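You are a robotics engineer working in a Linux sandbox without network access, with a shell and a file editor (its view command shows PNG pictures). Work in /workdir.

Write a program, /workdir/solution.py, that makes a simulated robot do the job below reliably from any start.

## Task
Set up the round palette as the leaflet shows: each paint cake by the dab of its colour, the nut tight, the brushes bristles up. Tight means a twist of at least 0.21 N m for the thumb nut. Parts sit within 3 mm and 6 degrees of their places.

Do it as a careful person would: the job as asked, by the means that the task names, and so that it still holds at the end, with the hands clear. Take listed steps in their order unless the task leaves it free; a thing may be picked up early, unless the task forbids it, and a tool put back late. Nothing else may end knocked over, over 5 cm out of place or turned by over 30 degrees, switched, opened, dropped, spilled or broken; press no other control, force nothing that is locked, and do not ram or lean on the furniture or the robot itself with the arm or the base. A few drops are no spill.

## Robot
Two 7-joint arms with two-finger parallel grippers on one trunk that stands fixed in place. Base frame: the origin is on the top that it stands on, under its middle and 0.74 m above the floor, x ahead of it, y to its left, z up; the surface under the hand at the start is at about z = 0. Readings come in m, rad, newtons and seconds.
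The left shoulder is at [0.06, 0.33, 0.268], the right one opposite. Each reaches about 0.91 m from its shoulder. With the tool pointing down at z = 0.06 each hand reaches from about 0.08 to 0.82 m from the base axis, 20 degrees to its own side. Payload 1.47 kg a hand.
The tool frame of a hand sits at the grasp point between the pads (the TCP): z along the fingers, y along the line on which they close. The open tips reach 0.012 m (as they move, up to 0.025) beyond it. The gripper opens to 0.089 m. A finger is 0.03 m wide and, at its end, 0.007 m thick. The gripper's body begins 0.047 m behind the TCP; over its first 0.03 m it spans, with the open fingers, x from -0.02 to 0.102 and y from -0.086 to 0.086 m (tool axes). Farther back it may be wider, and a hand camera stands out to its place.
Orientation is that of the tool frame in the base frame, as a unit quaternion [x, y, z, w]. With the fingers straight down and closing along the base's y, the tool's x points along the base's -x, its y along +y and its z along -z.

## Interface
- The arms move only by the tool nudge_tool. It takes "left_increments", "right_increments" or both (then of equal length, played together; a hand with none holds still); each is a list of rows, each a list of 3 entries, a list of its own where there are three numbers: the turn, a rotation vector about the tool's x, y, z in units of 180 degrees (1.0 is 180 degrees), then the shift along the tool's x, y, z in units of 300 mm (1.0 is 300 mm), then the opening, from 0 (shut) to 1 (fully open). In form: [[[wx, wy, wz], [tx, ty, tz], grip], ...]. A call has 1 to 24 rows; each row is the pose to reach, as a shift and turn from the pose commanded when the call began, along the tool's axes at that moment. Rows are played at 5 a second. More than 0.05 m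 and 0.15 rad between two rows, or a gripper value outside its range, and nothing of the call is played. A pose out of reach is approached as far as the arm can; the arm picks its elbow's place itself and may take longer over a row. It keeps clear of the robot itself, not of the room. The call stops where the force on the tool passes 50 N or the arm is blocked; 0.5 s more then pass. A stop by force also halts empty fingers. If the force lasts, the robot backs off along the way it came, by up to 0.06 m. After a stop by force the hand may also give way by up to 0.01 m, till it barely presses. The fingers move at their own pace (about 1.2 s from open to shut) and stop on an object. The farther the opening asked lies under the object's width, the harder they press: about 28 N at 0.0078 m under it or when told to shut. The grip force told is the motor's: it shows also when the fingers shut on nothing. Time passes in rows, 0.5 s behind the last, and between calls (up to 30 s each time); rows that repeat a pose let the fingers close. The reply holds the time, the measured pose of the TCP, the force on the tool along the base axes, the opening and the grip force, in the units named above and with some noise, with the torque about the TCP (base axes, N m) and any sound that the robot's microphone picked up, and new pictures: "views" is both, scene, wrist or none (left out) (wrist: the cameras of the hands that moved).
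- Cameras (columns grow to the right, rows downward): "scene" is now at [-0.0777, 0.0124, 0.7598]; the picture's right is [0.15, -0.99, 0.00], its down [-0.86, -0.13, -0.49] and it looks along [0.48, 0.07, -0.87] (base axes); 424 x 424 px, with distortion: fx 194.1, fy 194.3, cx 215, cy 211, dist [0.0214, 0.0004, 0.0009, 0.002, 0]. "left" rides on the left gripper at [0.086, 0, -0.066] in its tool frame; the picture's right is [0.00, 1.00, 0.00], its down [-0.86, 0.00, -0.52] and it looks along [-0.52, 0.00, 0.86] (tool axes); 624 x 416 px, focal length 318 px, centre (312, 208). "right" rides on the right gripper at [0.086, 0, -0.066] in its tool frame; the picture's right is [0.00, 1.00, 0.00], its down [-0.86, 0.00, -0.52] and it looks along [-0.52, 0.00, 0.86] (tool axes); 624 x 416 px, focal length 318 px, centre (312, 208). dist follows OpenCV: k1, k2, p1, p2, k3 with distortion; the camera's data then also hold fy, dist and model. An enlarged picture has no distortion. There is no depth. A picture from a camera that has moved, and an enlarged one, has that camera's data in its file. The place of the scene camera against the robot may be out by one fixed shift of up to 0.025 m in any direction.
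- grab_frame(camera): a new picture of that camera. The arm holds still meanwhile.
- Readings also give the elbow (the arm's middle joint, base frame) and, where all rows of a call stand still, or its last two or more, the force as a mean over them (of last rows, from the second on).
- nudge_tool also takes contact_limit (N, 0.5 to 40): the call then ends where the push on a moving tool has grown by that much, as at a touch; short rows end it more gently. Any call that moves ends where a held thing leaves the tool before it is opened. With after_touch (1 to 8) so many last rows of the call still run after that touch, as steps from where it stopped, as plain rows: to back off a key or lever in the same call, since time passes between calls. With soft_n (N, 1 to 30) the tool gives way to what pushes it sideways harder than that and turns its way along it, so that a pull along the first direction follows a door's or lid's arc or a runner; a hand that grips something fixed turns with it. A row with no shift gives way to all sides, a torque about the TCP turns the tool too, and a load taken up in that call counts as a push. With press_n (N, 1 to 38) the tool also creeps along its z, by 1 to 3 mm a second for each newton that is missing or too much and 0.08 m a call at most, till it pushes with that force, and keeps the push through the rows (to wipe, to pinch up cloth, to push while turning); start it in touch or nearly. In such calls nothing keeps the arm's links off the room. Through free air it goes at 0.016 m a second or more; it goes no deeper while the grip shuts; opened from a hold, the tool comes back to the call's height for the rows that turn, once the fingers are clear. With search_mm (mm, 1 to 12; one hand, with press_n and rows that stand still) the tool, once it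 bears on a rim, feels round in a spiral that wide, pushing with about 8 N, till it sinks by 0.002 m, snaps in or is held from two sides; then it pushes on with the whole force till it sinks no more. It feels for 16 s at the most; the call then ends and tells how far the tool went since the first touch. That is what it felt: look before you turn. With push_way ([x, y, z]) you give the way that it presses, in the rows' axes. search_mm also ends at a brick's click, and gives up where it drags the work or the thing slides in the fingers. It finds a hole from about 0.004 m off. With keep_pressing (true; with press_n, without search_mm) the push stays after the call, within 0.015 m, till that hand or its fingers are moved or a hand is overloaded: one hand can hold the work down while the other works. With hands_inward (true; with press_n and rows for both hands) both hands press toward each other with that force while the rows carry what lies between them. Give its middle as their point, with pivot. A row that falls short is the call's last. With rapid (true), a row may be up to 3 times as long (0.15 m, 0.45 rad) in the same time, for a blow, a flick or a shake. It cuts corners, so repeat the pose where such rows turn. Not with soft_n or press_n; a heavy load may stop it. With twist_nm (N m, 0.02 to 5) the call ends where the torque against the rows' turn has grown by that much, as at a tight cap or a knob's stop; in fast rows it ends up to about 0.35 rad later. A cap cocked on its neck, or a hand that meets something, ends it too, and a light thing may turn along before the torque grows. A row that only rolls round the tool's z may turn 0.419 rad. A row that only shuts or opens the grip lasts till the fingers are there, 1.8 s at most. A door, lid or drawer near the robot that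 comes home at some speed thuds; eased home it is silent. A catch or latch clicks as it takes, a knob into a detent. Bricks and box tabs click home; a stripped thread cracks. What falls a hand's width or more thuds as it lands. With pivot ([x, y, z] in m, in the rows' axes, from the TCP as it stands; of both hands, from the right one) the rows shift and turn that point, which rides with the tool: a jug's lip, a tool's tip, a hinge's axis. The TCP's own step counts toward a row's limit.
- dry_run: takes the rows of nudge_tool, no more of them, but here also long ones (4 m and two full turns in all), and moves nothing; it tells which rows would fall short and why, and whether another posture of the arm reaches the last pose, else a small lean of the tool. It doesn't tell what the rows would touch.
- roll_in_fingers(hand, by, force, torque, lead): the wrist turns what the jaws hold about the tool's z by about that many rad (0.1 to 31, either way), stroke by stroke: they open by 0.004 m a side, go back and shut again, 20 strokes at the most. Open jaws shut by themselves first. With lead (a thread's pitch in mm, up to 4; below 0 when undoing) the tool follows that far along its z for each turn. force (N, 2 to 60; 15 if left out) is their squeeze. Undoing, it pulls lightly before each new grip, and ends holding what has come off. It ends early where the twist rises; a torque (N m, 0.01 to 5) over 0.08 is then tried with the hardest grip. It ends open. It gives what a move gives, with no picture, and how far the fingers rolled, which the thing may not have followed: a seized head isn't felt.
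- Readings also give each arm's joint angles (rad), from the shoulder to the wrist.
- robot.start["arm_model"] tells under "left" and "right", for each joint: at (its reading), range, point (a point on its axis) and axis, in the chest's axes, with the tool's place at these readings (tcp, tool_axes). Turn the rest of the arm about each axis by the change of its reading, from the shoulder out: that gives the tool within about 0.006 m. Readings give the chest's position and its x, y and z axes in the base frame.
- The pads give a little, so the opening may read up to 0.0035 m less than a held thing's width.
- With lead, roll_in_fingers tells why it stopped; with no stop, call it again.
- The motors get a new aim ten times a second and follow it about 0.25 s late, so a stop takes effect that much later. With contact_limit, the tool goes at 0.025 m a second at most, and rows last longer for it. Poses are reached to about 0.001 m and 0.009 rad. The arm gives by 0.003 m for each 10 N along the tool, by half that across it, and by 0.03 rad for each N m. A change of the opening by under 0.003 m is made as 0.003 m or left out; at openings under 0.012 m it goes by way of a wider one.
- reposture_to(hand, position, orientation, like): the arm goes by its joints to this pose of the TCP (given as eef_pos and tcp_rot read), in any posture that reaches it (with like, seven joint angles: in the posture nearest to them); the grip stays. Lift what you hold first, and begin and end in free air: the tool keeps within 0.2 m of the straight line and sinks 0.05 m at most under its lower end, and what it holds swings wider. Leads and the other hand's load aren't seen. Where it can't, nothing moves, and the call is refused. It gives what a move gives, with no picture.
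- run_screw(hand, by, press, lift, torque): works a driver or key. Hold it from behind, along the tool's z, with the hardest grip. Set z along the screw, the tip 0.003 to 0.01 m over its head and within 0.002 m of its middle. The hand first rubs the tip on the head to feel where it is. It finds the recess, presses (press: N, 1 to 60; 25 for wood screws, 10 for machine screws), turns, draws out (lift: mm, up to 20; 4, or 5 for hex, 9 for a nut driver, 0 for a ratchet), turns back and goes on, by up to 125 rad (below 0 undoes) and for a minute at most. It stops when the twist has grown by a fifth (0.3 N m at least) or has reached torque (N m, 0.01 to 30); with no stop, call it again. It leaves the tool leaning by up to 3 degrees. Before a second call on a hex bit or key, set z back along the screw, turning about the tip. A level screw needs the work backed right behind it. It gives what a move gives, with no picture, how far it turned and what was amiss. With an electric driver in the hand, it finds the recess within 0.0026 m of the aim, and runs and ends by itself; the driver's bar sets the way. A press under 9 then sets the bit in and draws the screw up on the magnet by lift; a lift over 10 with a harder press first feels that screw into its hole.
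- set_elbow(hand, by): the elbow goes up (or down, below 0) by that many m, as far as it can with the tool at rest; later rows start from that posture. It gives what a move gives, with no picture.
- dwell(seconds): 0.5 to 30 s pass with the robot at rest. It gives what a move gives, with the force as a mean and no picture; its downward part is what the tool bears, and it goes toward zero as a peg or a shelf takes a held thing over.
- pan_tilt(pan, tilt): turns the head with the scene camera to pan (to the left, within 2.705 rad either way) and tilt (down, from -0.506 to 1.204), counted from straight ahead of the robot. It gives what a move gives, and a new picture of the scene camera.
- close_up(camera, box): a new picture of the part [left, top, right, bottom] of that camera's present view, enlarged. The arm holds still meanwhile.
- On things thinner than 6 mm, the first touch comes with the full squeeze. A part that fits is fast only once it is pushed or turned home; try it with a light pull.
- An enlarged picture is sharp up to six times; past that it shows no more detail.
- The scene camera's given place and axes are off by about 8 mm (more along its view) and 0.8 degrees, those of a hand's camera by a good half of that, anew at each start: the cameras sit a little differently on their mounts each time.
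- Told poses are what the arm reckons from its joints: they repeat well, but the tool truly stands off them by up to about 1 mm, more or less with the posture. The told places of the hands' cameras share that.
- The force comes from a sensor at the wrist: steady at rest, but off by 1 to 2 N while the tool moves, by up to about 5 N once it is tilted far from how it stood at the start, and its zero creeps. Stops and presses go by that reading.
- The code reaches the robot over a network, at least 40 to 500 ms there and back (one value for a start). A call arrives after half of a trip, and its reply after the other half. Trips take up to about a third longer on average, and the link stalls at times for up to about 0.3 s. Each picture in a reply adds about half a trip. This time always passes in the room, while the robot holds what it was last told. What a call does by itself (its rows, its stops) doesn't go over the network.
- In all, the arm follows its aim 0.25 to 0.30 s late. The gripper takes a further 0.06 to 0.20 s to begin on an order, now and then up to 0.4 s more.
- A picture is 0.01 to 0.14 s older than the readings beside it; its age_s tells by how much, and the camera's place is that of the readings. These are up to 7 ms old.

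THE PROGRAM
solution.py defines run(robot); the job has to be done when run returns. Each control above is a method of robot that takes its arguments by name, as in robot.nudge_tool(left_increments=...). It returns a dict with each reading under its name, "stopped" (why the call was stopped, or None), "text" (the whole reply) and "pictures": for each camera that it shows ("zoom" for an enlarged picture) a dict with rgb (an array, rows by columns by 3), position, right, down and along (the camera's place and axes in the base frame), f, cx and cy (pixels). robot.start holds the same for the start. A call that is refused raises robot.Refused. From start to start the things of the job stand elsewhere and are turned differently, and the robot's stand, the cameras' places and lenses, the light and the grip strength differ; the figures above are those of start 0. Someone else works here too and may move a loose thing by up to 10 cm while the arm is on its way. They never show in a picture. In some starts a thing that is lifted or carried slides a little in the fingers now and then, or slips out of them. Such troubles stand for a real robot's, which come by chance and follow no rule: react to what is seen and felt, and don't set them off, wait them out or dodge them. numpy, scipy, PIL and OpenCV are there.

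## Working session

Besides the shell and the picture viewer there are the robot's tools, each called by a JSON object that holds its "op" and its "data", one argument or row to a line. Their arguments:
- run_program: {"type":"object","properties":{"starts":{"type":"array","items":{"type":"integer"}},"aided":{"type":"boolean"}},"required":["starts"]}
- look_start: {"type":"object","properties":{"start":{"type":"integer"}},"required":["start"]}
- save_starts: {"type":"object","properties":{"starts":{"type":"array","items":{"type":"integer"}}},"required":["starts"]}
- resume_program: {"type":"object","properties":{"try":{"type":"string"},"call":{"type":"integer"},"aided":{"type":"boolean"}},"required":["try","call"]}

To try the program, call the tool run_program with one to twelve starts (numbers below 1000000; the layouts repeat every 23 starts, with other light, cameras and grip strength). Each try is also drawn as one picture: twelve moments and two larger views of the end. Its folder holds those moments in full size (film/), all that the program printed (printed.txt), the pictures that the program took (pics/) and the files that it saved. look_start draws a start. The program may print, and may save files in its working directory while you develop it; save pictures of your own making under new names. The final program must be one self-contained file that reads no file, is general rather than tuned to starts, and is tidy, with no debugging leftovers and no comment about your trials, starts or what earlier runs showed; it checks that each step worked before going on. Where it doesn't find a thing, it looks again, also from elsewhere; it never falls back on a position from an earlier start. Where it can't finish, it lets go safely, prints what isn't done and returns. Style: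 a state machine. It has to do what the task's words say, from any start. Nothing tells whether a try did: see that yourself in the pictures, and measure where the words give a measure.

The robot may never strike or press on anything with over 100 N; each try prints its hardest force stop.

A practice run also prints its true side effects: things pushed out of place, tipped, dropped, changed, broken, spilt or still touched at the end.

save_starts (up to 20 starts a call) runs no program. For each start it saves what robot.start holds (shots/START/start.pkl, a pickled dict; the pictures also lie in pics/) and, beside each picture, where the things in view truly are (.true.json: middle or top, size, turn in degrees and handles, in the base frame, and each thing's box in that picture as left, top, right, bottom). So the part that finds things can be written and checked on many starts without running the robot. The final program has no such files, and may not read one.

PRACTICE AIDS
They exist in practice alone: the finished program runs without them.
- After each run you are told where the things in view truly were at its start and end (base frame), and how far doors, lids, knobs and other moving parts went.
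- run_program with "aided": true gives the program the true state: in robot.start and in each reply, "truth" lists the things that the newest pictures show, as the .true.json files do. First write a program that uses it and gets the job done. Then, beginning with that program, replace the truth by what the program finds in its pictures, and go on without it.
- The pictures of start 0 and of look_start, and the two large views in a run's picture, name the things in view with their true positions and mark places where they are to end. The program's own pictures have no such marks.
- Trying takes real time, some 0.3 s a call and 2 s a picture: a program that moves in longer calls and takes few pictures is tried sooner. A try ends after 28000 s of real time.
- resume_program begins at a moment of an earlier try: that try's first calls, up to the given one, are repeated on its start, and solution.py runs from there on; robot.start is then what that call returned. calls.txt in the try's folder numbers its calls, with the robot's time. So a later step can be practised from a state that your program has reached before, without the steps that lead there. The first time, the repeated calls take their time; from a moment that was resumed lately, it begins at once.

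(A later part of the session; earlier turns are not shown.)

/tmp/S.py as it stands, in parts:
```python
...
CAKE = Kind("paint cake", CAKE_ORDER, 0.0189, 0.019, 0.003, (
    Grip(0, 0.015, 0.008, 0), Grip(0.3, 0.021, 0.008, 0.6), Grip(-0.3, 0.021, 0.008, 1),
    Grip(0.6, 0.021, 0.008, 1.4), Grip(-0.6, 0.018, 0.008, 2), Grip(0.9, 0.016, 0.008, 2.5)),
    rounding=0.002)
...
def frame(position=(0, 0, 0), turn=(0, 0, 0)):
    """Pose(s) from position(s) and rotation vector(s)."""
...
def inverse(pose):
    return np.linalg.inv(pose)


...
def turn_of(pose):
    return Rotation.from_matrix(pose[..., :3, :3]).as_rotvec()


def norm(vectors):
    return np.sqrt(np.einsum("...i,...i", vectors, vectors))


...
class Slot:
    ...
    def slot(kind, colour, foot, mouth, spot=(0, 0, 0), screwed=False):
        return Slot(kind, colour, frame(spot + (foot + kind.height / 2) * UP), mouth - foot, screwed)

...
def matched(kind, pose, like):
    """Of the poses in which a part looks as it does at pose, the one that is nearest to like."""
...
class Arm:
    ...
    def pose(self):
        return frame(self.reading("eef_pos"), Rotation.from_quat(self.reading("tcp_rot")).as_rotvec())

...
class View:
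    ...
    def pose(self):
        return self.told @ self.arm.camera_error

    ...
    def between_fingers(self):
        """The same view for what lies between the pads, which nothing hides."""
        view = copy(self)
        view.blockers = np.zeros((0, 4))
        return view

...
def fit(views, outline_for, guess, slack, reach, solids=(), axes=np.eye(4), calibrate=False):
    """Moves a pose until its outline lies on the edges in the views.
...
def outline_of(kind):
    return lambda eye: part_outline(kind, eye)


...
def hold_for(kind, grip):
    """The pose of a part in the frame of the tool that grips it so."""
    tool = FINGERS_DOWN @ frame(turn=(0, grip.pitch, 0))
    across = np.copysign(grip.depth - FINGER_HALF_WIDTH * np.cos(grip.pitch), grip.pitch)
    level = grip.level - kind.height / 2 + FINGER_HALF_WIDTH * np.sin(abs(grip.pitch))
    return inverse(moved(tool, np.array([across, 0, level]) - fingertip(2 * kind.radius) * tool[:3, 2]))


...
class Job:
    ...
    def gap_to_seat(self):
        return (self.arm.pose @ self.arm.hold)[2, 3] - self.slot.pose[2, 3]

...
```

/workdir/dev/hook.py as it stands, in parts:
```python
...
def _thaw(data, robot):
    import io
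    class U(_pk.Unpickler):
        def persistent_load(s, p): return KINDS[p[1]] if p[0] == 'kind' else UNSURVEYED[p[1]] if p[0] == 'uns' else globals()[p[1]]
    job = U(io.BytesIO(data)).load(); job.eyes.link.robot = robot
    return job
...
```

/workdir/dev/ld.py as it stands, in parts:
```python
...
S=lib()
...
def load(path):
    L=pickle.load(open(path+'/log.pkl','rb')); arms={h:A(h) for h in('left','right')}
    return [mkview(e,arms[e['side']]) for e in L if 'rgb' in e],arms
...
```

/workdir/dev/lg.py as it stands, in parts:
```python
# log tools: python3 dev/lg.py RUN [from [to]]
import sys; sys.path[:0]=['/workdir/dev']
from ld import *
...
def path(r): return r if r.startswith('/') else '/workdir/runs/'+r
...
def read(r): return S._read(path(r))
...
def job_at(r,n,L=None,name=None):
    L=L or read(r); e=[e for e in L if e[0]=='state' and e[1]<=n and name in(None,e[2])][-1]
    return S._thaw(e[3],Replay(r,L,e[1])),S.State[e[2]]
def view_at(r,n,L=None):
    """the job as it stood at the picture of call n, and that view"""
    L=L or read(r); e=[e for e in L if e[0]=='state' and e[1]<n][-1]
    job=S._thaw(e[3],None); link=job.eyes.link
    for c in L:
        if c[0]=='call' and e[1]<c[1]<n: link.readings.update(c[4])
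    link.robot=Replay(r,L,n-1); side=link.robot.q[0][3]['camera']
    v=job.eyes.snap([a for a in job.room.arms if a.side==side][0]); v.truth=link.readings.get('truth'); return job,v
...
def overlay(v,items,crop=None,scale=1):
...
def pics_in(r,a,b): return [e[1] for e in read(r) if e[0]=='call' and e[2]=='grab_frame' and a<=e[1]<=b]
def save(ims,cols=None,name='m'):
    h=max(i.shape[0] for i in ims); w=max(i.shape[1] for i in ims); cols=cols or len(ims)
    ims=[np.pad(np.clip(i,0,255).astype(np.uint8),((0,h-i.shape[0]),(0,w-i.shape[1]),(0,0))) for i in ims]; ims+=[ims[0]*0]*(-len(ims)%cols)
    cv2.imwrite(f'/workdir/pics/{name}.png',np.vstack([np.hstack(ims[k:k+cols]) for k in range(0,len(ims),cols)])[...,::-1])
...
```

View /workdir/pics/m.png

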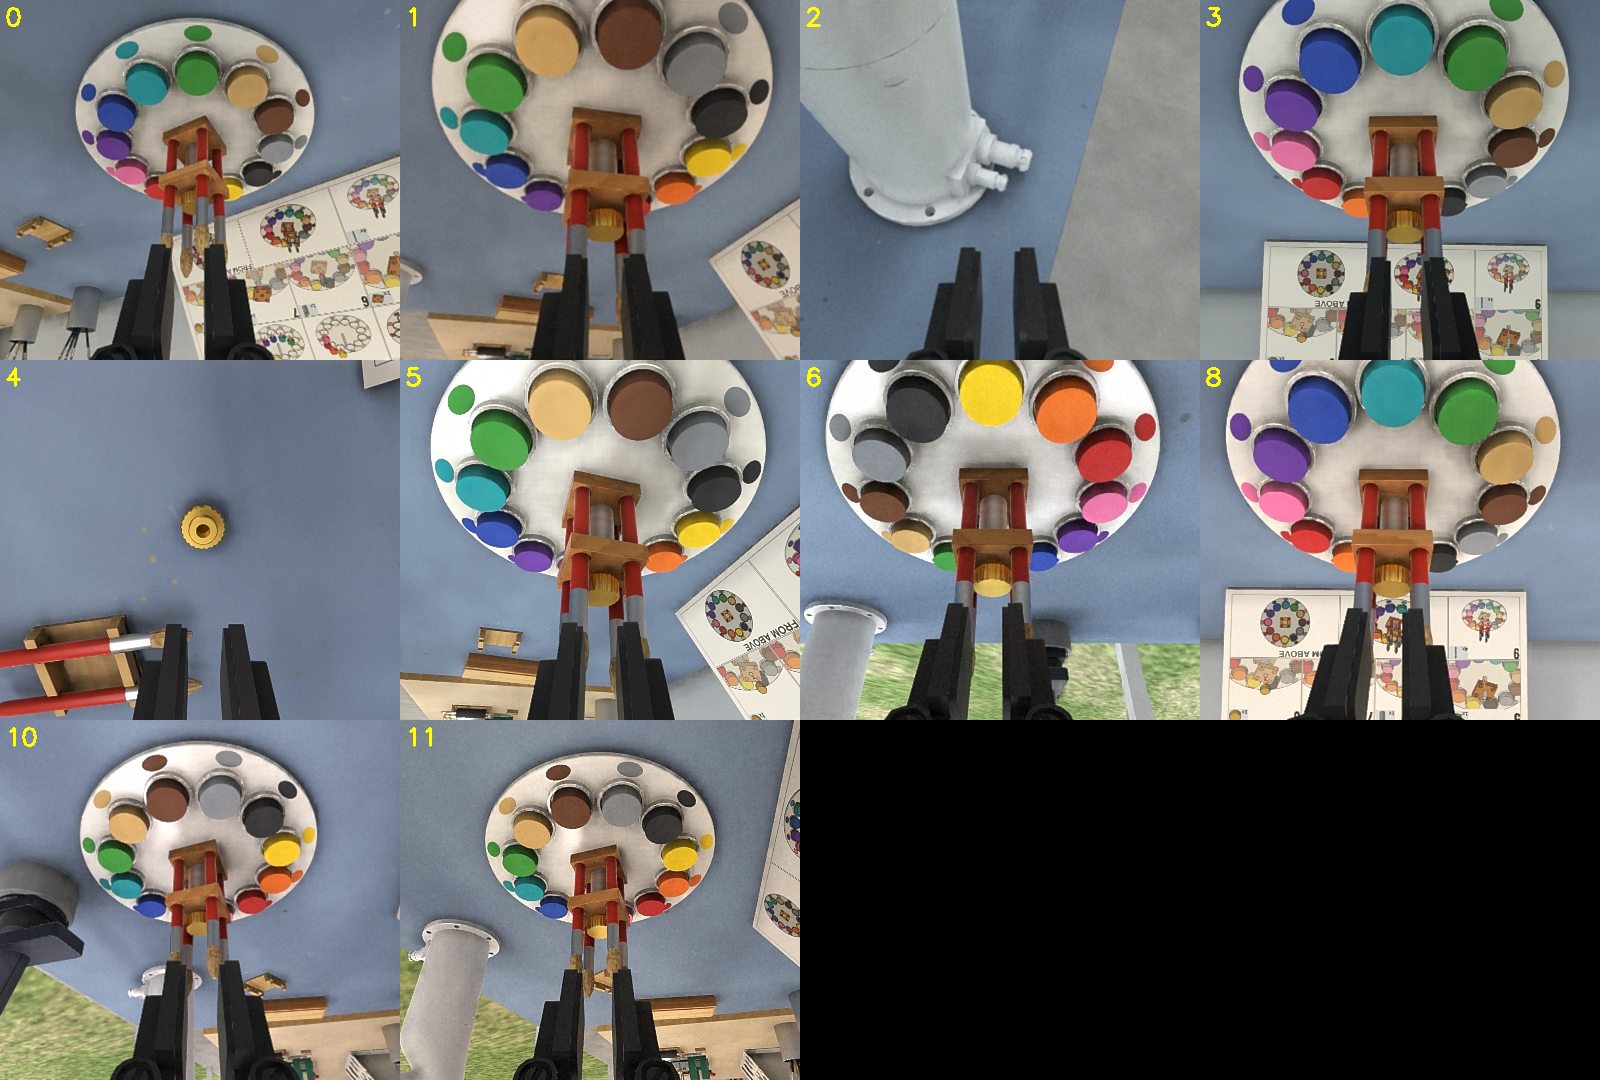

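```bash
cd /workdir; python3 dev/lg.py 024_start2 326 360 | cut -c1-200; python3 - <<'E'
import sys; sys.path[:0]=['/workdir/dev']
from lg import *
r='024_start2'
ims=[]
for n in pics_in(r,328,352):
    job,v=view_at(r,n); a=v.arm
    items=[]
    if a.load: items=[(S.outline_of(a.load.kind),v.tool@a.hold,())]
    im=overlay(v.between_fingers(),items); cv2.putText(im,str(n),(5,25),0,.8,(255,255,0),2); ims.append(im)
save(ims,3)
E
```

```text
326 pic left
327 nudge l 2r g36.0 {'contact_limit': 5} [112.9, 13.4, 39.5] F [0.5, -0.2, 0.6] w 0.0363 0.0 
328 nudge l 1r g12.0  [113.1, 13.4, 39.7] F [0.4, -0.1, 0.8] w 0.0226 26.5 
329 nudge l 6r g12.0  [112.4, 13.7, 155.4] F [0.2, -0.3, 0.3] w 0.0226 26.8 
-- CARRY spacer sleeve t=614
330 repos l   [127.1, 45.6, 161.9] F [0.3, 0.0, 0.3] w 0.0226 26.8 
331 repos l   [152.0, 77.2, 173.1] F [0.4, -0.3, 0.3] w 0.0226 26.7 
332 repos l   [185.9, 104.9, 189.8] F [0.2, -0.2, 0.4] w 0.0226 26.6 
333 repos l   [225.1, 128.5, 216.5] F [0.5, -0.3, 0.3] w 0.0226 26.9 
334 repos l   [287.3, 96.6, 197.8] F [0.2, 0.2, 0.4] w 0.0226 26.6 
335 repos l   [348.1, 64.6, 169.8] F [0.3, -0.2, 0.4] w 0.0226 26.3 
-- ALIGN spacer sleeve t=626
336 pic left
337 nudge l 3r g12.0 {'contact_limit': 8} [348.3, 67.4, 144.9] F [0.3, -0.4, 0.6] w 0.0226 27.3 
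338 pic left
-- INSERT spacer sleeve t=629
339 nudge l 4r g12.0 {'contact_limit': 8} [347.0, 62.8, 146.1] F [0.1, -0.1, 0.2] w 0.0226 27.0 
340 nudge l 9r g12.0 {'contact_limit': 8} [347.4, 62.0, 144.6] F [0.3, 0.0, 0.9] w 0.0226 26.4 stopped in row 2 : the force on the tool changed by as much as was ask
341 nudge l 2r g12.0 {'press_n': 8, 'push_way': [-0.546, -0.008, 0.838]} [347.5, 61.8, 144.5] F [-1.5, 0.2, 9.4] w 0.0226 27.1 
342 nudge l 2r g12.0 {'press_n': 8, 'push_way': [-0.547, -0.013, 0.837]} [347.5, 61.8, 144.5] F [-1.0, 0.2, 7.4] w 0.0226 26.4 
343 nudge l 2r g12.0 {'press_n': 8, 'push_way': [-0.547, -0.013, 0.837], 'search_mm': 4} [351.9, 44.3, 72.4] F [0.0, 0.1, 0.9] w 0.0226 27.0 stopped in row 2 : it sank and bears again, or is held from
-- RELEASE spacer sleeve t=650
344 nudge l 1r g31.0  [352.0, 44.3, 72.4] F [0.3, 0.0, 0.5] w 0.0308 0.0 
345 nudge l 6r g31.0  [345.8, 63.1, 171.2] F [0.3, -0.4, 0.4] w 0.0308 0.1 
-- VERIFY spacer sleeve t=653
346 pic left
347 repos l   [370.9, 71.8, 247.0] F [0.2, 0.2, 0.5] w 0.0308 0.1 
348 repos l   [396.7, 79.9, 221.0] F [0.1, -0.1, 0.9] w 0.0308 0.0 
349 pic left
350 repos l   [334.9, 35.5, 221.1] F [0.6, 0.2, 0.7] w 0.0308 0.1 
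351 pic left
-- RECOVER spacer sleeve t=663
352 nudge l 1r g31.0 {'contact_limit': 16} [335.6, 36.2, 241.3] F [0.3, 0.0, 0.5] w 0.0308 0.0 
-- CHOOSE spacer sleeve t=665
-- SEARCH spacer sleeve t=665
353 nudge l 1r g12.0  [335.6, 36.3, 241.0] F [0.2, -0.1, 0.5] w 0.0121 0.0 
354 repos l   [321.8, -7.3, 258.4] F [0.3, 0.2, 0.5] w 0.0121 0.0 
355 pic left
356 repos l   [272.1, 573.5, 132.6] F [0.5, -0.3, 0.7] w 0.0121 0.0 
357 pic left
358 repos l   [259.2, 532.9, 133.3] F [0.0, -0.1, 0.7] w 0.0121 0.1 
359 pic left
360 repos l   [302.4, 532.9, 132.5] F [0.1, -0.4, 0.7] w 0.0121 0.1 
```

View /workdir/pics/m.png

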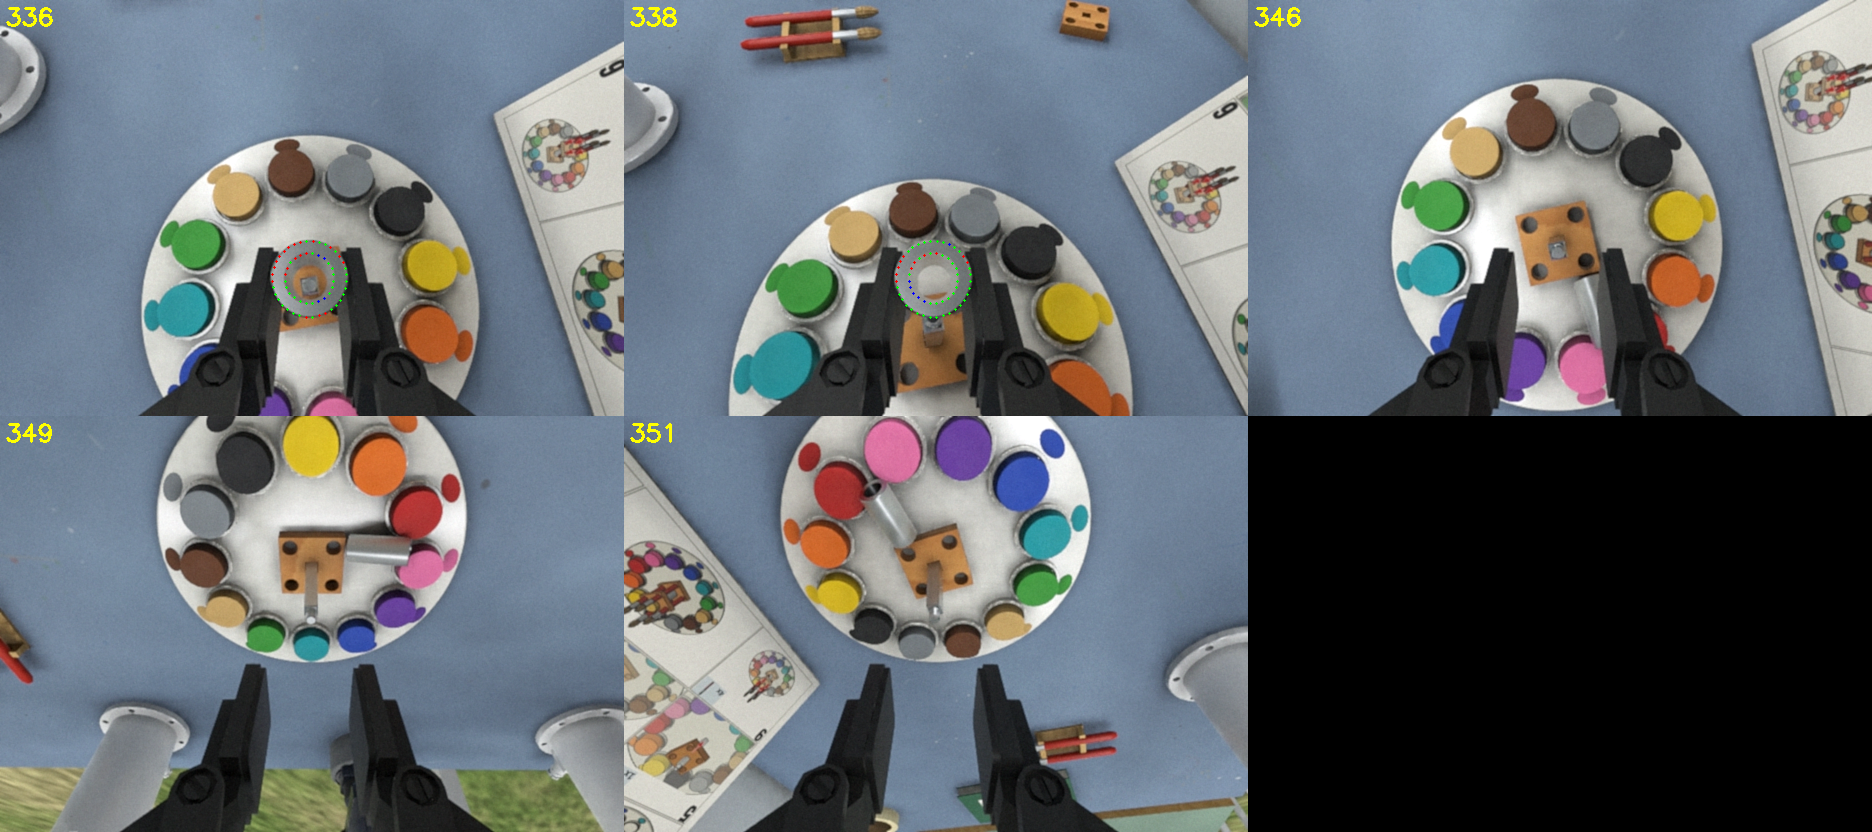

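```bash
cd /workdir; cat > /tmp/t2.py <<'E'
import sys; sys.path[:0]=['/workdir/dev']
from lg import *
import collections
R=collections.defaultdict(list)
for d in sorted(glob.glob('/workdir/runs/024_*')):
    st=[e for e in read(d) if e[0]=='state']
    nominal=None
    for e in st:
        if e[2] not in('CARRY','INSERT'): continue
        job=S._thaw(e[3],None); a=job.arm
        if e[2]=='CARRY':
            if job.misses==0: nominal=a.hold.copy()
        else:
            h=S.matched(a.load.kind,a.hold,nominal)
            ax=lambda h: np.arctan2(h[0,2],-h[2,2])
            R[a.load.kind.name].append((d[-7:],e[1],round(ax(nominal),2),*np.round((h[:3,3]-nominal[:3,3])*1000,1),round((ax(h)-ax(nominal)+np.pi)%(2*np.pi)-np.pi,3)))
for k,v in R.items():
    print(k,len(v))
    A=np.array([x[3:] for x in v]); print('  med',np.median(A,0),'mad',np.median(abs(A-np.median(A,0)),0))
    for x in v:
        if k!='paint cake' or abs(x[-1])>0.04 or np.hypot(x[3],x[5])>2.5: print('   ',*x)
E
python3 /tmp/t2.py
```

```text
paint cake 120
  med [0.3    0.     0.2    0.0075] mad [0.5    0.1    0.35   0.0055]
    start11 80 0.0 1.2 0.2 -3.2 0.002
    start11 97 -0.6 2.7 0.2 -3.2 0.01
    start11 163 -0.6 1.6 0.2 -2.2 0.006
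    start11 227 0.3 1.6 0.1 -2.5 0.003
    start11 251 0.0 2.7 0.1 -2.9 -0.004
    start11 270 0.0 1.2 0.2 -2.4 0.011
    start11 299 0.0 3.3 0.2 -1.5 0.006
    start11 338 0.0 2.1 0.2 -2.8 0.019
    _start4 204 0.6 -0.3 -0.7 0.1 -0.091
    _start6 198 0.0 0.3 0.1 2.5 0.005
    _start8 162 0.0 1.3 -0.0 6.0 0.001
brush plate 19
  med [-0.3    0.     0.5    0.004] mad [0.5   0.2   0.4   0.006]
    _start0 311 0.54 0.2 -0.2 1.8 0.017
    _start0 351 0.54 -0.0 -0.2 0.5 0.004
    _start1 301 0.54 -0.3 -0.0 0.3 0.006
    _start1 338 0.54 -0.2 -0.0 0.3 -0.002
    start10 308 0.54 0.4 -0.3 0.1 0.002
    start10 355 -0.5 -0.5 -0.3 0.9 0.004
    start11 358 0.54 0.8 0.2 -3.0 0.008
    start11 396 0.54 2.3 0.3 -2.2 -0.003
    _start2 315 0.54 -0.7 -0.0 0.2 0.004
    _start3 309 0.54 -0.0 0.1 0.2 0.019
    _start3 352 0.54 -0.5 0.0 1.6 -0.009
    _start4 322 0.54 0.2 -0.5 1.4 -0.005
    _start4 364 0.54 -0.8 -0.6 0.1 0.01
    _start5 295 0.54 -0.4 -0.0 0.6 -0.008
    _start5 332 0.54 -0.8 -0.1 0.3 0.009
    _start6 291 0.54 -0.3 0.7 1.0 0.001
    _start6 328 0.54 -1.0 0.7 0.8 0.017
    _start8 295 0.54 -1.0 -0.1 4.2 0.087
    _start8 337 0.54 -1.6 -0.2 0.6 0.012
spacer sleeve 10
  med [-0.4     0.      1.     -0.0035] mad [0.95   0.15   0.25   0.0025]
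    _start0 331 0.0 -0.5 -0.3 0.5 -0.005
    _start1 320 0.0 -0.9 -0.0 0.6 -0.003
    start10 330 0.0 -1.7 -0.0 1.1 0.001
    start11 379 0.0 0.6 0.2 -2.0 -0.002
    _start2 338 0.8 6.3 -0.3 1.6 -0.222
    _start3 332 0.0 0.2 0.1 1.1 -0.004
    _start4 343 0.0 -1.4 -0.5 1.3 -0.011
    _start5 314 0.0 -0.3 -0.0 1.2 -0.007
    _start6 310 0.0 1.3 0.7 0.9 0.005
    _start8 315 0.0 -1.3 -0.0 0.9 -0.002
thumb nut 8
  med [ 1.8     0.05   -1.     -0.0525] mad [0.8    0.05   0.3    0.0055]
    _start0 371 0.0 1.6 -0.4 -1.4 -0.06
    _start1 357 0.0 2.0 0.1 -0.9 -0.051
    start10 381 0.0 2.2 -0.0 -1.1 -0.054
    start11 416 0.0 5.4 0.2 -4.6 -0.061
    _start3 370 0.0 2.9 0.0 -1.2 -0.071
    _start5 351 0.0 1.3 -0.0 -0.8 -0.049
    _start6 348 0.0 -4.0 0.1 3.1 -0.014
    _start8 358 0.0 0.1 0.1 0.4 -0.05
brush 39
  med [-0.1  0.   0.1  0. ] mad [0.7   0.2   0.8   0.002]
    _start0 413 -1.0 -0.2 -0.5 1.5 0.003
    _start0 441 -1.0 -0.6 -0.6 1.5 0.005
    _start0 460 -1.0 -0.0 -0.3 0.4 -0.004
    _start0 489 -1.0 0.3 -0.2 0.1 -0.015
    _start0 516 -1.0 0.6 -0.2 1.6 -0.005
    _start1 397 -1.0 -1.0 0.1 0.1 -0.001
    _start1 424 -1.0 -0.1 -0.1 0.0 -0.002
    _start1 454 -1.0 -1.1 -0.1 0.5 0.002
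    _start1 483 -1.0 -1.3 0.1 1.0 -0.003
    start10 421 -1.0 1.0 0.2 0.1 -0.002
    start10 451 -1.0 -0.5 -0.1 -0.2 0.004
    start10 479 -1.0 -0.1 -0.5 -0.7 0.001
    start10 509 -1.0 -0.8 0.3 0.1 -0.008
    start11 463 -1.0 1.7 -0.1 -1.7 -0.002
    start11 491 -1.0 1.3 -0.0 -1.6 0.001
    start11 518 -1.0 2.6 0.2 -3.4 0.0
    start11 538 -1.0 2.0 0.1 -2.8 -0.001
    start11 568 -1.0 1.8 0.2 -2.1 -0.0
    start11 611 -1.0 -0.7 0.1 0.9 -0.001
    start11 638 -1.2 2.5 0.1 -1.0 0.032
    start11 657 -1.2 1.4 0.4 -2.0 0.031
    start11 677 -1.2 -1.1 0.2 -2.5 0.024
    start11 697 -1.2 -2.0 0.3 -1.4 0.02
    _start3 418 -1.0 1.0 0.1 -1.0 -0.006
    _start3 449 -1.0 0.8 0.4 -0.0 -0.001
    _start3 478 -1.0 0.2 0.1 0.3 -0.001
    _start3 507 -1.0 -0.2 -0.0 0.7 0.002
    _start5 393 -1.0 0.2 0.1 -0.5 -0.003
    _start5 421 -1.0 0.4 -0.3 1.6 -0.003
    _start5 450 -1.0 -0.3 0.0 0.9 -0.001
    _start5 474 -1.0 -0.1 -0.2 -0.5 -0.002
    _start6 392 -1.0 -0.2 0.0 -0.7 0.012
    _start6 418 -1.0 -0.0 -0.2 -1.0 0.002
    _start6 449 -1.0 -1.0 0.3 0.8 0.004
    _start6 478 -1.0 -0.5 0.6 0.9 0.009
    _start8 391 -1.0 -0.0 -0.2 -1.2 0.001
    _start8 421 -1.0 -0.0 -0.5 0.3 -0.0
    _start8 452 -1.0 -1.4 -0.3 1.0 -0.002
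    _start8 482 -1.0 -2.3 0.0 1.9 0.001
```

```bash
cd /workdir; cat > /tmp/t3.py <<'E'
import sys; sys.path[:0]=['/workdir/dev']
from lg import *
import collections,copy
for d in sorted(glob.glob('/workdir/runs/024_*')):
    st=[e for e in read(d) if e[0]=='state']
    out=collections.defaultdict(list)
    for e in st:
        if e[2]=='RELEASE' and 'cake' in e[4]:
            job=S._thaw(e[3],None); a=job.arm
            nom=[S.hold_for(S.CAKE,g) for g in S.CAKE.grips]; h=min(nom,key=lambda h:S.norm(h[:3,2]-S.matched(S.CAKE,a.hold,h)[:3,2]))
            out[a.side].append((job.gap_to_seat()*1000,((a.pose@h)[2,3]-job.slot.pose[2,3])*1000,*(a.hold[:3,3]-h[:3,3])*1000))
    for a in job.room.arms:
        print(d[-7:],a.side[0],len(out[a.side]),np.round(np.median(out[a.side],0),1) if out[a.side] else '','cam',np.round(a.camera_error[:3,3]*1000,1),np.round(S.turn_of(a.camera_error)*1000,1))
E
python3 /tmp/t3.py; python3 dev/lg.py 024_start11 505 585 | cut -c1-200 | grep -v repos
```

```text
_start0 l 7 [-0.3 -0.1  0.2 -0.2  0.2] cam [4.3 0.6 2.1] [-6.1 -0.5  2.3]
_start0 r 5 [-0.   0.2 -0.2 -0.4  0.3] cam [-0.1  3.1  2.8] [-5.4  1.5  0.1]
_start1 l 7 [-0.4  0.   0.4 -0.   0.2] cam [-1.8 -0.5  9.7] [1.1 0.7 5.8]
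_start1 r 5 [-0.2 -0.2  0.8  0.1  0.2] cam [ 3.  -0.2 12.2] [9.2 1.3 7.6]
start10 l 6 [-0.4  0.1 -0.2 -0.3  0.2] cam [-0.3  0.7  8. ] [ 6.3  2.1 -2.5]
start10 r 6 [-0.2 -0.1  0.7 -0.1  0.1] cam [-0.8  2.1  1.1] [-3.4 -0.   9.2]
start11 l 1 [-1.1  0.6 -0.1  0.2  2.3] cam [-2.1 -4.1  8.7] [2.8 0.8 9.5]
start11 r 11 [ 2.5  0.1  1.8  0.2 -2.4] cam [  1.6  -2.3 -13.1] [-3.3 -4.   2.7]
_start2 l 8 [-0.4  0.   0.3 -0.1  0.2] cam [0.5 0.6 2.2] [ 1.4  0.6 -4.8]
_start2 r 4 [-0.2  0.1 -0.8 -0.3  0.3] cam [ 1.5 -3.5  3.9] [-3.   7.3  5.4]
_start3 l 11 [-0.4 -0.2  0.3  0.   0.2] cam [-3.4 -2.5  1.5] [ 3.8  6.3 -4.5]
_start3 r 1 [-0.4  0.5 -1.   0.1  0.5] cam [-0.   3.5  0.7] [-1.5  4.8  0.7]
_start4 l 0  cam [-4.5  1.2  3.3] [0.4 6.2 3.8]
_start4 r 12 [-0.2  0.2  0.2 -0.6  0.4] cam [-2.9 -4.7  6.1] [1.5 6.5 0.7]
_start5 l 10 [-0.3  0.2  0.3 -0.   0.4] cam [ 0.5 -3.2  6.9] [ 7.5 -2.6 10.6]
_start5 r 2 [-0.2 -0.3  0.3 -0.2 -0.1] cam [0.9 2.8 1.3] [4.1 2.  4.6]
_start6 l 9 [-0.5  0.2 -0.1  0.7  0.5] cam [6.3 1.7 4.6] [-2.6 -4.4 -0.5]
_start6 r 3 [0.  0.3 0.3 0.  0.5] cam [-4.8 -4.   5.9] [-3.  -1.7  7.3]
_start8 l 8 [-0.5 -0.3  0.6 -0.1  0.5] cam [5.1 0.9 5.4] [-0.4 -3.  -8.6]
_start8 r 4 [ 1.3  1.5 -0.7 -0.1  0.6] cam [-1.8 -1.4  4. ] [-3.3  2.3 -5.6]
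505 nudge r 1r g1.2  [374.9, 196.4, 38.2] F [0.0, -0.2, -0.4] w 0.012 19.9 
506 nudge r 6r g1.2  [374.7, 196.3, 140.6] F [0.2, -0.4, -0.7] w 0.012 20.4 
-- CARRY brush t=932
509 pic right
-- ALIGN brush t=940
514 pic left
517 pic right
518 nudge r 6r g1.2 {'contact_limit': 8} [330.7, -186.8, 232.7] F [1.2, 0.2, -0.9] w 0.012 19.8 
-- INSERT brush t=957
519 nudge r 1r g1.2 {'contact_limit': 8} [331.1, -186.6, 225.6] F [1.3, 0.2, -1.0] w 0.012 20.1 
520 nudge r 9r g1.2 {'contact_limit': 8} [331.1, -186.8, 219.9] F [1.3, 0.0, -0.3] w 0.012 20.0 stopped in row 2 : the force on the tool changed by as much as was ask
521 nudge r 2r g1.2 {'press_n': 8, 'push_way': [0.839, 0.007, 0.544]} [331.3, -185.6, 219.8] F [0.2, -0.3, 10.1] w 0.012 19.9 
522 nudge r 2r g1.2 {'press_n': 8, 'push_way': [0.843, 0.004, 0.538]} [331.3, -185.8, 219.8] F [0.8, 0.0, 7.8] w 0.012 20.2 
523 nudge r 2r g1.2 {'press_n': 8, 'push_way': [0.843, 0.004, 0.538]} [331.3, -185.8, 219.8] F [0.9, -0.3, 7.8] w 0.012 20.0 
-- RECOVER brush t=962
524 nudge r 4r g1.2 {'contact_limit': 8} [330.9, -186.8, 232.0] F [1.4, -0.1, -0.6] w 0.012 19.8 
525 nudge r 1r g1.2 {'contact_limit': 16} [331.2, -186.9, 251.7] F [1.1, 0.1, -1.2] w 0.012 19.3 
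-- CARRY brush t=965
529 pic right
-- ALIGN brush t=974
534 pic left
537 pic right
538 nudge r 6r g1.2 {'contact_limit': 8} [320.1, -192.8, 232.1] F [1.1, -0.3, 0.0] w 0.012 20.2 
-- INSERT brush t=989
539 nudge r 1r g1.2 {'contact_limit': 8} [319.9, -192.7, 225.3] F [1.3, -0.2, -0.1] w 0.012 19.6 
540 nudge r 9r g1.2 {'contact_limit': 8} [320.0, -192.1, 219.6] F [1.0, -0.7, 0.8] w 0.0115 19.8 stopped in row 2 : the force on the tool changed by as much as was ask
541 nudge r 2r g1.2 {'press_n': 8, 'push_way': [0.839, -0.007, 0.543]} [319.9, -191.3, 219.5] F [-0.2, -1.4, 8.1] w 0.012 19.4 
542 nudge r 2r g1.2 {'press_n': 8, 'push_way': [0.842, -0.006, 0.539]} [319.9, -191.2, 219.5] F [0.1, -1.3, 7.8] w 0.012 20.4 
543 nudge r 2r g1.2 {'press_n': 8, 'push_way': [0.842, -0.007, 0.54]} [319.9, -191.2, 219.5] F [0.1, -1.2, 7.8] w 0.012 19.6 
-- RECOVER brush t=994
544 nudge r 3r g1.2 {'contact_limit': 8} [320.3, -192.2, 230.8] F [0.9, -0.7, -0.1] w 0.0115 19.2 
545 nudge r 2r g1.2 {'contact_limit': 16} [320.2, -192.6, 251.1] F [1.2, -0.7, -0.3] w 0.0115 19.7 
-- CARRY brush t=996
549 pic right
-- ALIGN brush t=1006
556 pic left
-- RECOVER brush t=1014
557 nudge r 4r g1.2 {'contact_limit': 8} [336.0, -185.3, 349.9] F [1.1, 0.3, -1.0] w 0.0115 19.4 
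558 nudge r 2r g1.2 {'contact_limit': 16} [335.9, -185.8, 369.6] F [1.0, 0.5, -1.2] w 0.0115 19.9 
-- CARRY brush t=1022
564 pic right
-- ALIGN brush t=1036
567 pic right
568 nudge r 6r g1.2 {'contact_limit': 8} [335.9, -186.4, 232.6] F [1.3, 0.1, -0.7] w 0.0115 20.0 
-- INSERT brush t=1043
569 nudge r 1r g1.2 {'contact_limit': 8} [335.8, -187.1, 225.6] F [1.1, 0.3, -0.7] w 0.0115 20.0 
570 nudge r 9r g1.2 {'contact_limit': 8} [336.1, -186.9, 219.9] F [1.0, 0.0, 0.2] w 0.0115 19.7 stopped in row 2 : the force on the tool changed by as much as was ask
571 nudge r 2r g1.2 {'press_n': 8, 'push_way': [0.838, 0.006, 0.546]} [336.4, -186.3, 219.8] F [0.5, 0.1, 10.4] w 0.0115 19.7 
572 nudge r 2r g1.2 {'press_n': 8, 'push_way': [0.842, 0.007, 0.539]} [336.4, -186.4, 219.8] F [0.3, -0.4, 7.9] w 0.0115 20.4 
573 nudge r 2r g1.2 {'press_n': 8, 'push_way': [0.842, 0.006, 0.54]} [336.5, -186.3, 219.8] F [0.2, -0.2, 8.1] w 0.0115 19.3 
-- RECOVER brush t=1048
574 nudge r 4r g1.2 {'contact_limit': 8} [336.1, -187.2, 232.2] F [1.0, 0.1, -0.8] w 0.0115 19.9 
575 nudge r 2r g1.2 {'contact_limit': 16} [335.9, -187.3, 252.2] F [0.8, -0.1, -0.8] w 0.0115 19.7 
-- SET_DOWN brush t=1050
580 nudge r 6r g1.2 {'contact_limit': 5} [465.6, -397.4, 29.4] F [0.3, 0.1, 0.0] w 0.0115 20.0 stopped in row 6 : the force on the tool changed by as much as was ask
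581 nudge r 1r g20.2  [465.7, -397.3, 29.5] F [0.3, 0.1, 0.0] w 0.0208 0.0 
-- RECOVER brush t=1065
582 nudge r 6r g20.2 {'contact_limit': 16} [464.9, -397.2, 143.9] F [0.4, -0.2, -0.5] w 0.0208 0.1 
-- CHOOSE brush t=1070
-- SEARCH brush t=1070
583 nudge r 1r g12.0  [465.0, -397.3, 143.9] F [0.4, -0.4, -0.4] w 0.0115 0.0 
585 pic right
```

```bash
cd /workdir; cat > /tmp/t4.py <<'E'
import sys; sys.path[:0]=['/workdir/dev']
from lg import *
r='024_start11'
L=read(r); cams={e[1]:e[3]['camera'] for e in L if e[0]=='call' and e[2]=='grab_frame'}
n0=[e[1] for e in L if e[0]=='state'][1]
job,_=job_at(r,n0); print(job.room.dish[:3,3]); print([t for t in L[0][1]['truth'] if 'dish' in t['name']])
ps=[n for n in cams if n<=n0][12:]; print([(n,cams[n]) for n in ps])
ims=[]
for side in ('right','left'):
    vs=[view_at(r,n)[1] for n in ps if cams[n]==side]
    a=vs[0].arm
    for v in vs: v.arm=a
    a.camera_error=[x for x in job.room.arms if x.side==side][0].camera_error.copy()
    f=S.fit(vs,S.dish_outline,job.room.dish,S.ON_A_LEVEL,0.003,calibrate=True); print(side,f.support,f.pose[:3,3],a.camera_error[:3,3],S.turn_of(a.camera_error),vs[0].focal)
    for v in vs:
        g=S.fit([v],S.dish_outline,f.pose,S.ROUGHLY_FLAT,0.003); print('   ',round(g.support,2),(g.pose[:3,3]-f.pose[:3,3])*1000,S.turn_of(g.pose@S.inverse(f.pose))*1000,v.eye,round(np.arccos(-v.pose[2,2]),2))
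    if side=='right': ims+=[overlay(v,[(S.dish_outline,f.pose,())]) for v in vs]
save(ims,3)
E
python3 /tmp/t4.py
```

```text
[ 0.3496 -0.2198  0.    ]
[{'name': 'palette dish', 'centre': [0.35, -0.22, 0.05], 'size': [0.272, 0.272, 0.1], 'yaw': -90.0, 'tilt': 0, 'foot_top_z': [0.0, 0.1]}]
[(31, 'right'), (33, 'right'), (36, 'right'), (39, 'right'), (42, 'right'), (47, 'left'), (49, 'left'), (52, 'left'), (55, 'left'), (58, 'left')]
right 0.8960481099656358 [ 0.3507 -0.2194 -0.    ] [ 0.0016 -0.0023 -0.0131] [-0.0032 -0.004   0.0024] 317.6
    0.99 [ 0.0444 -0.1141  0.4633] [ 0.9086 -0.4919  0.1145] [ 0.4367 -0.2833  0.4316] 0.4
    0.94 [-0.1125 -0.1636 -0.4183] [-1.4876  0.0957  0.8126] [ 0.4445 -0.1468  0.2337] 0.35
    0.85 [-0.1386  0.1229  0.4454] [ 2.4939 -1.5094 -0.4481] [ 0.2928 -0.3843  0.1629] 1.0
    0.94 [ 0.0698 -0.2482  0.1684] [ 2.5207 -0.0009 -0.093 ] [ 0.3108 -0.3399  0.2523] 0.36
    0.86 [-0.3662  0.2726 -0.12  ] [-1.193  -0.4891 -1.1988] [ 0.2077 -0.1124  0.1629] 1.0
left 0.8801463860933212 [ 0.3496 -0.2199  0.0001] [-0.002  -0.0043  0.0089] [0.0023 0.0006 0.0093] 317.6
    0.97 [-0.0112  0.1882  0.2565] [-2.2019 -1.5022  0.0889] [ 0.4124 -0.0322  0.3774] 0.36
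    0.89 [ 0.0133  0.0533 -0.0492] [-0.3331 -2.9755  0.6235] [ 0.249  -0.1489  0.2102] 0.69
    0.79 [-0.0047 -0.1197  0.1009] [ 0.4468  2.453  -1.2648] [ 0.4794 -0.1227  0.1514] 0.99
    0.93 [ 0.0394 -0.235  -0.168 ] [ 0.3819 -1.0709  0.918 ] [ 0.315  -0.1046  0.2355] 0.36
    0.8 [-0.0782 -0.1237 -0.0389] [-2.3863  1.8329 -1.0697] [ 0.3976 -0.0653  0.1521] 0.99
```

```bash
cd /workdir; cat > /tmp/t5.py <<'E'
import sys; sys.path[:0]=['/workdir/dev']
from lg import *
for d in sorted(glob.glob('/workdir/runs/02[34]_*')):
    st=read(d)[0][1]
    for side in ('left','right'):
        p=st['pictures'][side]
        told=S.frame(p['position'],S.Rotation.from_matrix(np.c_[p['right'],p['down'],p['along']]).as_rotvec())
        tool=S.frame(st[side+'_eef_pos'],S.Rotation.from_quat(st[side+'_tcp_rot']).as_rotvec())
        e=S.inverse(tool@S.CAMERA_MOUNT)@told
        print(d[-10:],side,np.round(e[:3,3]*1000,1),np.round(S.turn_of(e)*1000,1),p['f'],p['cx'],p['cy'],[k for k in p if k not in('rgb','position','right','down','along','f','cx','cy')])
E
python3 /tmp/t5.py
```

```text
23_start23 left [0.  0.3 1.6] [-0.2 -1.2 -0.5] 317.6 312.0 208.0 ['age_s']
23_start23 right [-0.4 -0.  -0. ] [-0.7 -0.4 -0.3] 317.6 312.0 208.0 ['age_s']
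23_start34 left [ 0.2  0.3 -0.2] [-2.6 -0.4 -1.6] 317.6 312.0 208.0 ['age_s']
23_start34 right [0.1 0.4 0.3] [-2.  -0.2 -1.1] 317.6 312.0 208.0 ['age_s']
024_start0 left [ 0.4 -0.  -0.5] [0.5 1.2 1.5] 317.6 312.0 208.0 ['age_s']
024_start0 right [0.5 0.3 0.3] [0.9 1.4 1.6] 317.6 312.0 208.0 ['age_s']
024_start1 left [ 0.2 -0.  -0.4] [-0.3 -0.1  0.6] 317.6 312.0 208.0 ['age_s']
024_start1 right [ 0.6 -0.1  0.1] [-1.1 -0.1 -0.1] 317.6 312.0 208.0 ['age_s']
24_start10 left [-0.2 -0.4 -0.6] [0.2 0.2 0.8] 317.6 312.0 208.0 ['age_s']
24_start10 right [-0.3 -0.5 -0.4] [-0.4  0.6  1.3] 317.6 312.0 208.0 ['age_s']
24_start11 left [ 0.1 -0.1 -0.5] [-0.2  1.4 -0.4] 317.6 312.0 208.0 ['age_s']
24_start11 right [0.6 0.1 3.4] [0.8 0.6 0.6] 317.6 312.0 208.0 ['age_s']
024_start2 left [ 0.4 -0.  -0.5] [ 0.1  1.  -0.1] 317.6 312.0 208.0 ['age_s']
024_start2 right [0.3 0.3 0.2] [ 0.2  1.9 -0.9] 317.6 312.0 208.0 ['age_s']
024_start3 left [ 0.   0.7 -0.5] [-1.1 -1.   1.4] 317.6 312.0 208.0 ['age_s']
024_start3 right [-0.5  0.3  0.3] [-2.2 -0.3  0.8] 317.6 312.0 208.0 ['age_s']
024_start4 left [ 0.2 -0.2 -0.4] [ 1.4 -0.6  2.1] 317.6 312.0 208.0 ['age_s']
024_start4 right [ 0.8  0.3 -0.2] [ 1.1 -1.2  2. ] 317.6 312.0 208.0 ['age_s']
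024_start5 left [ 0.1  0.1 -0.6] [1.1 0.1 0.5] 317.6 312.0 208.0 ['age_s']
024_start5 right [0.4 0.2 0. ] [ 0.5 -0.4  0.8] 317.6 312.0 208.0 ['age_s']
024_start6 left [ 0.3 -0.  -0.5] [-0.2 -1.7  0.6] 317.6 312.0 208.0 ['age_s']
024_start6 right [ 0.6 -0.5 -0.5] [ 0.2 -1.1 -0. ] 317.6 312.0 208.0 ['age_s']
024_start8 left [ 0.3 -0.1 -0.5] [1.1 1.2 2.1] 317.6 312.0 208.0 ['age_s']
024_start8 right [ 0.7  0.3 -0.2] [1.3 1.3 2.3] 317.6 312.0 208.0 ['age_s']
```

```bash
cd /workdir; cat > /tmp/t5.py <<'E'
import sys; sys.path[:0]=['/workdir/dev']
from lg import *
for d in sorted(glob.glob('/workdir/runs/024_*'))[:5]:
    L=read(d); rd=dict(L[0][1]); E={'left':[],'right':[]}
    for e in L:
        if e[0]!='call': continue
        rd.update(e[4])
        if e[2]=='grab_frame':
            side=e[3]['camera']; p=e[4]['pictures'][side]
            told=S.frame(p['position'],S.Rotation.from_matrix(np.c_[p['right'],p['down'],p['along']]).as_rotvec())
            tool=S.frame(rd[side+'_eef_pos'],S.Rotation.from_quat(rd[side+'_tcp_rot']).as_rotvec())
            x=S.inverse(tool@S.CAMERA_MOUNT)@told; E[side].append(np.r_[x[:3,3],S.turn_of(x)]*1000); last=e
    for side,v in E.items(): print(d[-10:],side,len(v),np.round(np.mean(v,0),2),np.round(np.std(v,0),2))
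print({k:v for k,v in last[4].items() if k!='truth'})
E
python3 /tmp/t5.py
```

```text
024_start0 left 71 [ 0.08 -0.07 -0.37 -0.12  0.45  0.69] [0.26 0.35 0.28 1.83 1.25 1.2 ]
024_start0 right 62 [-0.01 -0.19 -0.15  0.   -0.75  0.32] [0.38 0.41 0.3  1.52 1.69 1.52]
024_start1 left 75 [-0.01  0.05 -0.24 -0.05 -0.33  0.49] [0.32 0.42 0.28 1.5  1.12 1.05]
024_start1 right 55 [-0.04 -0.28 -0.16 -0.31 -0.09  0.57] [0.41 0.39 0.36 1.25 1.4  0.92]
24_start10 left 63 [ 0.06  0.07 -0.33  0.28 -0.26  0.34] [0.31 0.34 0.32 1.31 1.1  1.02]
24_start10 right 69 [-0.08  0.1  -0.1   0.71 -0.14  0.22] [0.44 0.54 0.4  2.01 1.68 1.66]
24_start11 left 35 [ 0.09 -0.   -0.5   0.13 -0.16 -0.08] [0.27 0.41 0.27 1.33 1.1  0.94]
24_start11 right 133 [-0.11 -0.03  3.36  0.01 -0.17 -0.08] [0.51 0.46 0.4  1.14 1.05 0.89]
024_start2 left 264 [-0.05 -0.04 -0.47 -0.05  0.18 -0.75] [0.37 0.43 0.3  1.4  1.71 1.51]
024_start2 right 91 [ 0.03 -0.19 -0.19  0.21 -0.01 -0.5 ] [0.55 0.58 0.41 1.81 1.83 1.37]
{'stopped': None, 'text': 'taken', 'taken': '', 'pictures': {'left': {'position': array([-0.0485,  0.4425,  0.2545]), 'right': array([-0.9496, -0.3134, -0.0039]), 'down': array([-0.2925,  0.8907, -0.3479]), 'along': array([ 0.1125, -0.3292, -0.9375]), 'f': 317.6, 'cx': 312.0, 'cy': 208.0, 'age_s': 0.029, 'rgb': None}}}
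```

```bash
cd /workdir; cat > /tmp/t6.py <<'E'
import sys; sys.path[:0]=['/workdir/dev']
from lg import *
# error of actual (camera-derived / reading) pose against the aim, at the pictures of ALIGN
rows=[]
for d in sorted(glob.glob('/workdir/runs/024_*')):
    if d.endswith('11'): continue
    L=read(d); aim={}; rd=dict(L[0][1]); state=None; cur=[]
    for e in L:
        if e[0]=='state':
            if state=='ALIGN' and len(cur)==2 and 'brush'!=slot: rows.append(cur)
            state,slot,cur=e[2],e[4],[]
            if state=='ALIGN': job=S._thaw(e[3],None); a=job.arm; A=a.aim.copy(); hold=a.hold
        if e[0]!='call': continue
        rd.update(e[4])
        if state!='ALIGN': continue
        if e[2]=='nudge_tool' and a.side+'_increments' in e[3]:
            r=e[3][a.side+'_increments'][-1]; A=A@S.frame(np.array(r[1])*.3,np.array(r[0])*np.pi)
        if e[2]=='grab_frame' and e[3]['camera']==a.side:
            p=e[4]['pictures'][a.side]
            told=S.frame(p['position'],S.Rotation.from_matrix(np.c_[p['right'],p['down'],p['along']]).as_rotvec())
            tool=told@S.inverse(S.CAMERA_MOUNT); rdg=S.frame(rd[a.side+'_eef_pos'],S.Rotation.from_quat(rd[a.side+'_tcp_rot']).as_rotvec())
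            cur.append([np.r_[(x@hold)[:3,3]-(A@hold)[:3,3],S.turn_of(x@S.inverse(A))]*1000 for x in (tool,rdg)])
R=np.array(rows); print(R.shape)
for k,name in enumerate(('cam','reading')):
    for j in (0,1): print(name,j,np.round(R[:,j,k].mean(0),2),np.round(R[:,j,k].std(0),2))
    print(name,'diff',np.round((R[:,1,k]-R[:,0,k]).std(0),2))
print('cam-reading',np.round((R[:,1,0]-R[:,1,1]).std(0),2),np.round(((R[:,1,0]-R[:,1,1])-(R[:,0,0]-R[:,0,1])).std(0),2))
E
python3 /tmp/t6.py
```

```text
(141, 2, 2, 6)
cam 0 [ 0.01  0.43  0.27  0.68 -0.38 -0.23] [0.46 0.56 0.41 2.21 2.21 2.54]
cam 1 [-0.03  0.33  0.28  0.17 -0.33 -0.57] [0.42 0.47 0.35 2.71 2.81 2.22]
cam diff [0.46 0.54 0.39 3.22 3.16 2.95]
reading 0 [-0.01  0.15 -0.05  0.12 -0.47  0.32] [0.38 0.46 0.38 2.13 2.12 2.79]
reading 1 [-0.05  0.03 -0.06 -0.4  -0.23  0.03] [0.3  0.33 0.32 2.72 2.78 2.36]
reading diff [0.48 0.56 0.44 3.33 3.5  3.35]
cam-reading [0.35 0.4  0.29 1.06 1.26 1.08] [0.31 0.35 0.33 1.61 1.43 1.63]
```

```bash
cd /workdir; python3 dev/lg.py 024_start0 428 466 | cut -c1-200 | grep -v repos; python3 - <<'E'
import sys; sys.path[:0]=['/workdir/dev']
from lg import *
r='024_start0'
ims=[]
for a,b in ((428,441),(447,460)):
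    job2,_=job_at(r,b,name='INSERT'); arm=job2.arm
    print(job2.slot.pose[:3,3],job2.slot.pose[:3,2],job2.room.dish[:3,3],arm.hold[:3,3])
    up=[s for s in job2.slots if s.kind is S.PLATE][1]
    print(up.part.seat[:3,3],S.turn_of(up.part.seat))
    ps=pics_in(r,a,b)
    tool=view_at(r,ps[-1])[1].tool
    for n in ps:
        job,v=view_at(r,n)
        items=[(S.outline_of(S.PLATE),up.part.pose,()),(S.dish_outline,job2.room.dish,()),(S.outline_of(S.BRUSH),(v.tool if v.arm.side==arm.side else tool)@arm.hold,())]
        im=overlay(v.between_fingers(),items); cv2.putText(im,str(n),(5,25),0,.8,(255,255,0),2); ims.append(im)
save(ims,3)
E
```

```text
428 nudge r 1r g1.2  [470.6, -312.9, 38.1] F [-0.6, -0.2, -0.4] w 0.0118 28.1 
429 nudge r 6r g1.2  [470.5, -313.2, 140.5] F [-0.2, -0.2, -0.8] w 0.0118 27.8 
-- CARRY brush t=849
433 pic right
-- ALIGN brush t=860
438 pic left
440 pic right
441 nudge r 6r g1.2 {'contact_limit': 8} [424.3, 3.1, 232.3] F [-0.2, -0.4, -0.6] w 0.0118 28.5 
-- INSERT brush t=870
442 nudge r 1r g1.2 {'contact_limit': 8} [424.5, 3.3, 225.3] F [-0.2, -0.3, -0.3] w 0.0118 28.0 
443 nudge r 9r g1.2 {'contact_limit': 8} [424.4, 3.8, 220.1] F [-0.5, -0.2, 0.2] w 0.0115 27.9 stopped in row 2 : the force on the tool changed by as much as was ask
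444 nudge r 2r g1.2 {'press_n': 8, 'push_way': [0.842, -0.013, 0.539]} [425.3, 3.9, 219.9] F [-0.9, -1.7, 10.0] w 0.0115 28.8 
445 nudge r 2r g1.2 {'press_n': 8, 'push_way': [0.843, -0.012, 0.537]} [425.0, 3.4, 219.9] F [-0.6, -0.6, 7.8] w 0.0115 28.1 
446 nudge r 2r g1.2 {'press_n': 8, 'push_way': [0.844, -0.009, 0.537]} [425.0, 3.4, 219.9] F [-0.7, -0.5, 8.0] w 0.0115 27.7 
-- RECOVER brush t=876
447 nudge r 3r g1.2 {'contact_limit': 8} [424.4, 3.5, 231.4] F [-0.5, -0.5, -0.9] w 0.0115 27.9 
448 nudge r 2r g1.2 {'contact_limit': 16} [424.1, 3.4, 251.4] F [-0.5, 0.0, -0.5] w 0.0115 28.2 
-- CARRY brush t=879
451 pic right
-- ALIGN brush t=885
456 pic left
459 pic right
460 nudge r 6r g1.2 {'contact_limit': 8} [405.1, -7.1, 231.9] F [0.0, -1.1, 0.4] w 0.0115 28.0 
-- INSERT brush t=901
461 nudge r 1r g1.2 {'contact_limit': 8} [405.2, -7.2, 225.5] F [-0.2, -1.0, 0.2] w 0.0115 28.6 
462 nudge r 9r g1.2 {'contact_limit': 8} [405.0, -6.3, 142.2] F [-0.5, -1.1, 0.8] w 0.0115 27.3 stopped in row 9 : the force on the tool changed by as much as was ask
-- RELEASE brush t=906
463 nudge r 1r g20.2  [404.9, -7.1, 142.2] F [-0.1, -0.9, 0.3] w 0.0204 0.0 
464 nudge r 10r g20.2  [405.0, -6.6, 334.7] F [0.1, -0.8, 0.4] w 0.0207 0.1 
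-- VERIFY brush t=910
466 pic right
-- CHOOSE brush t=912
-- APPROACH brush t=912
[ 0.019  -0.0184  0.093 ] [0.0076 0.0031 1.    ] [0.3884 0.0339 0.    ] [ 0.03   -0.0006  0.0447]
[0.0002 0.0002 0.083 ] [-0.      0.      0.0007]
[ 0.0187 -0.0183  0.093 ] [0.0036 0.0051 1.    ] [0.3879 0.0336 0.    ] [ 0.0306 -0.0003  0.0436]
[0.     0.0004 0.083 ] [ 0.    -0.    -0.004]
```

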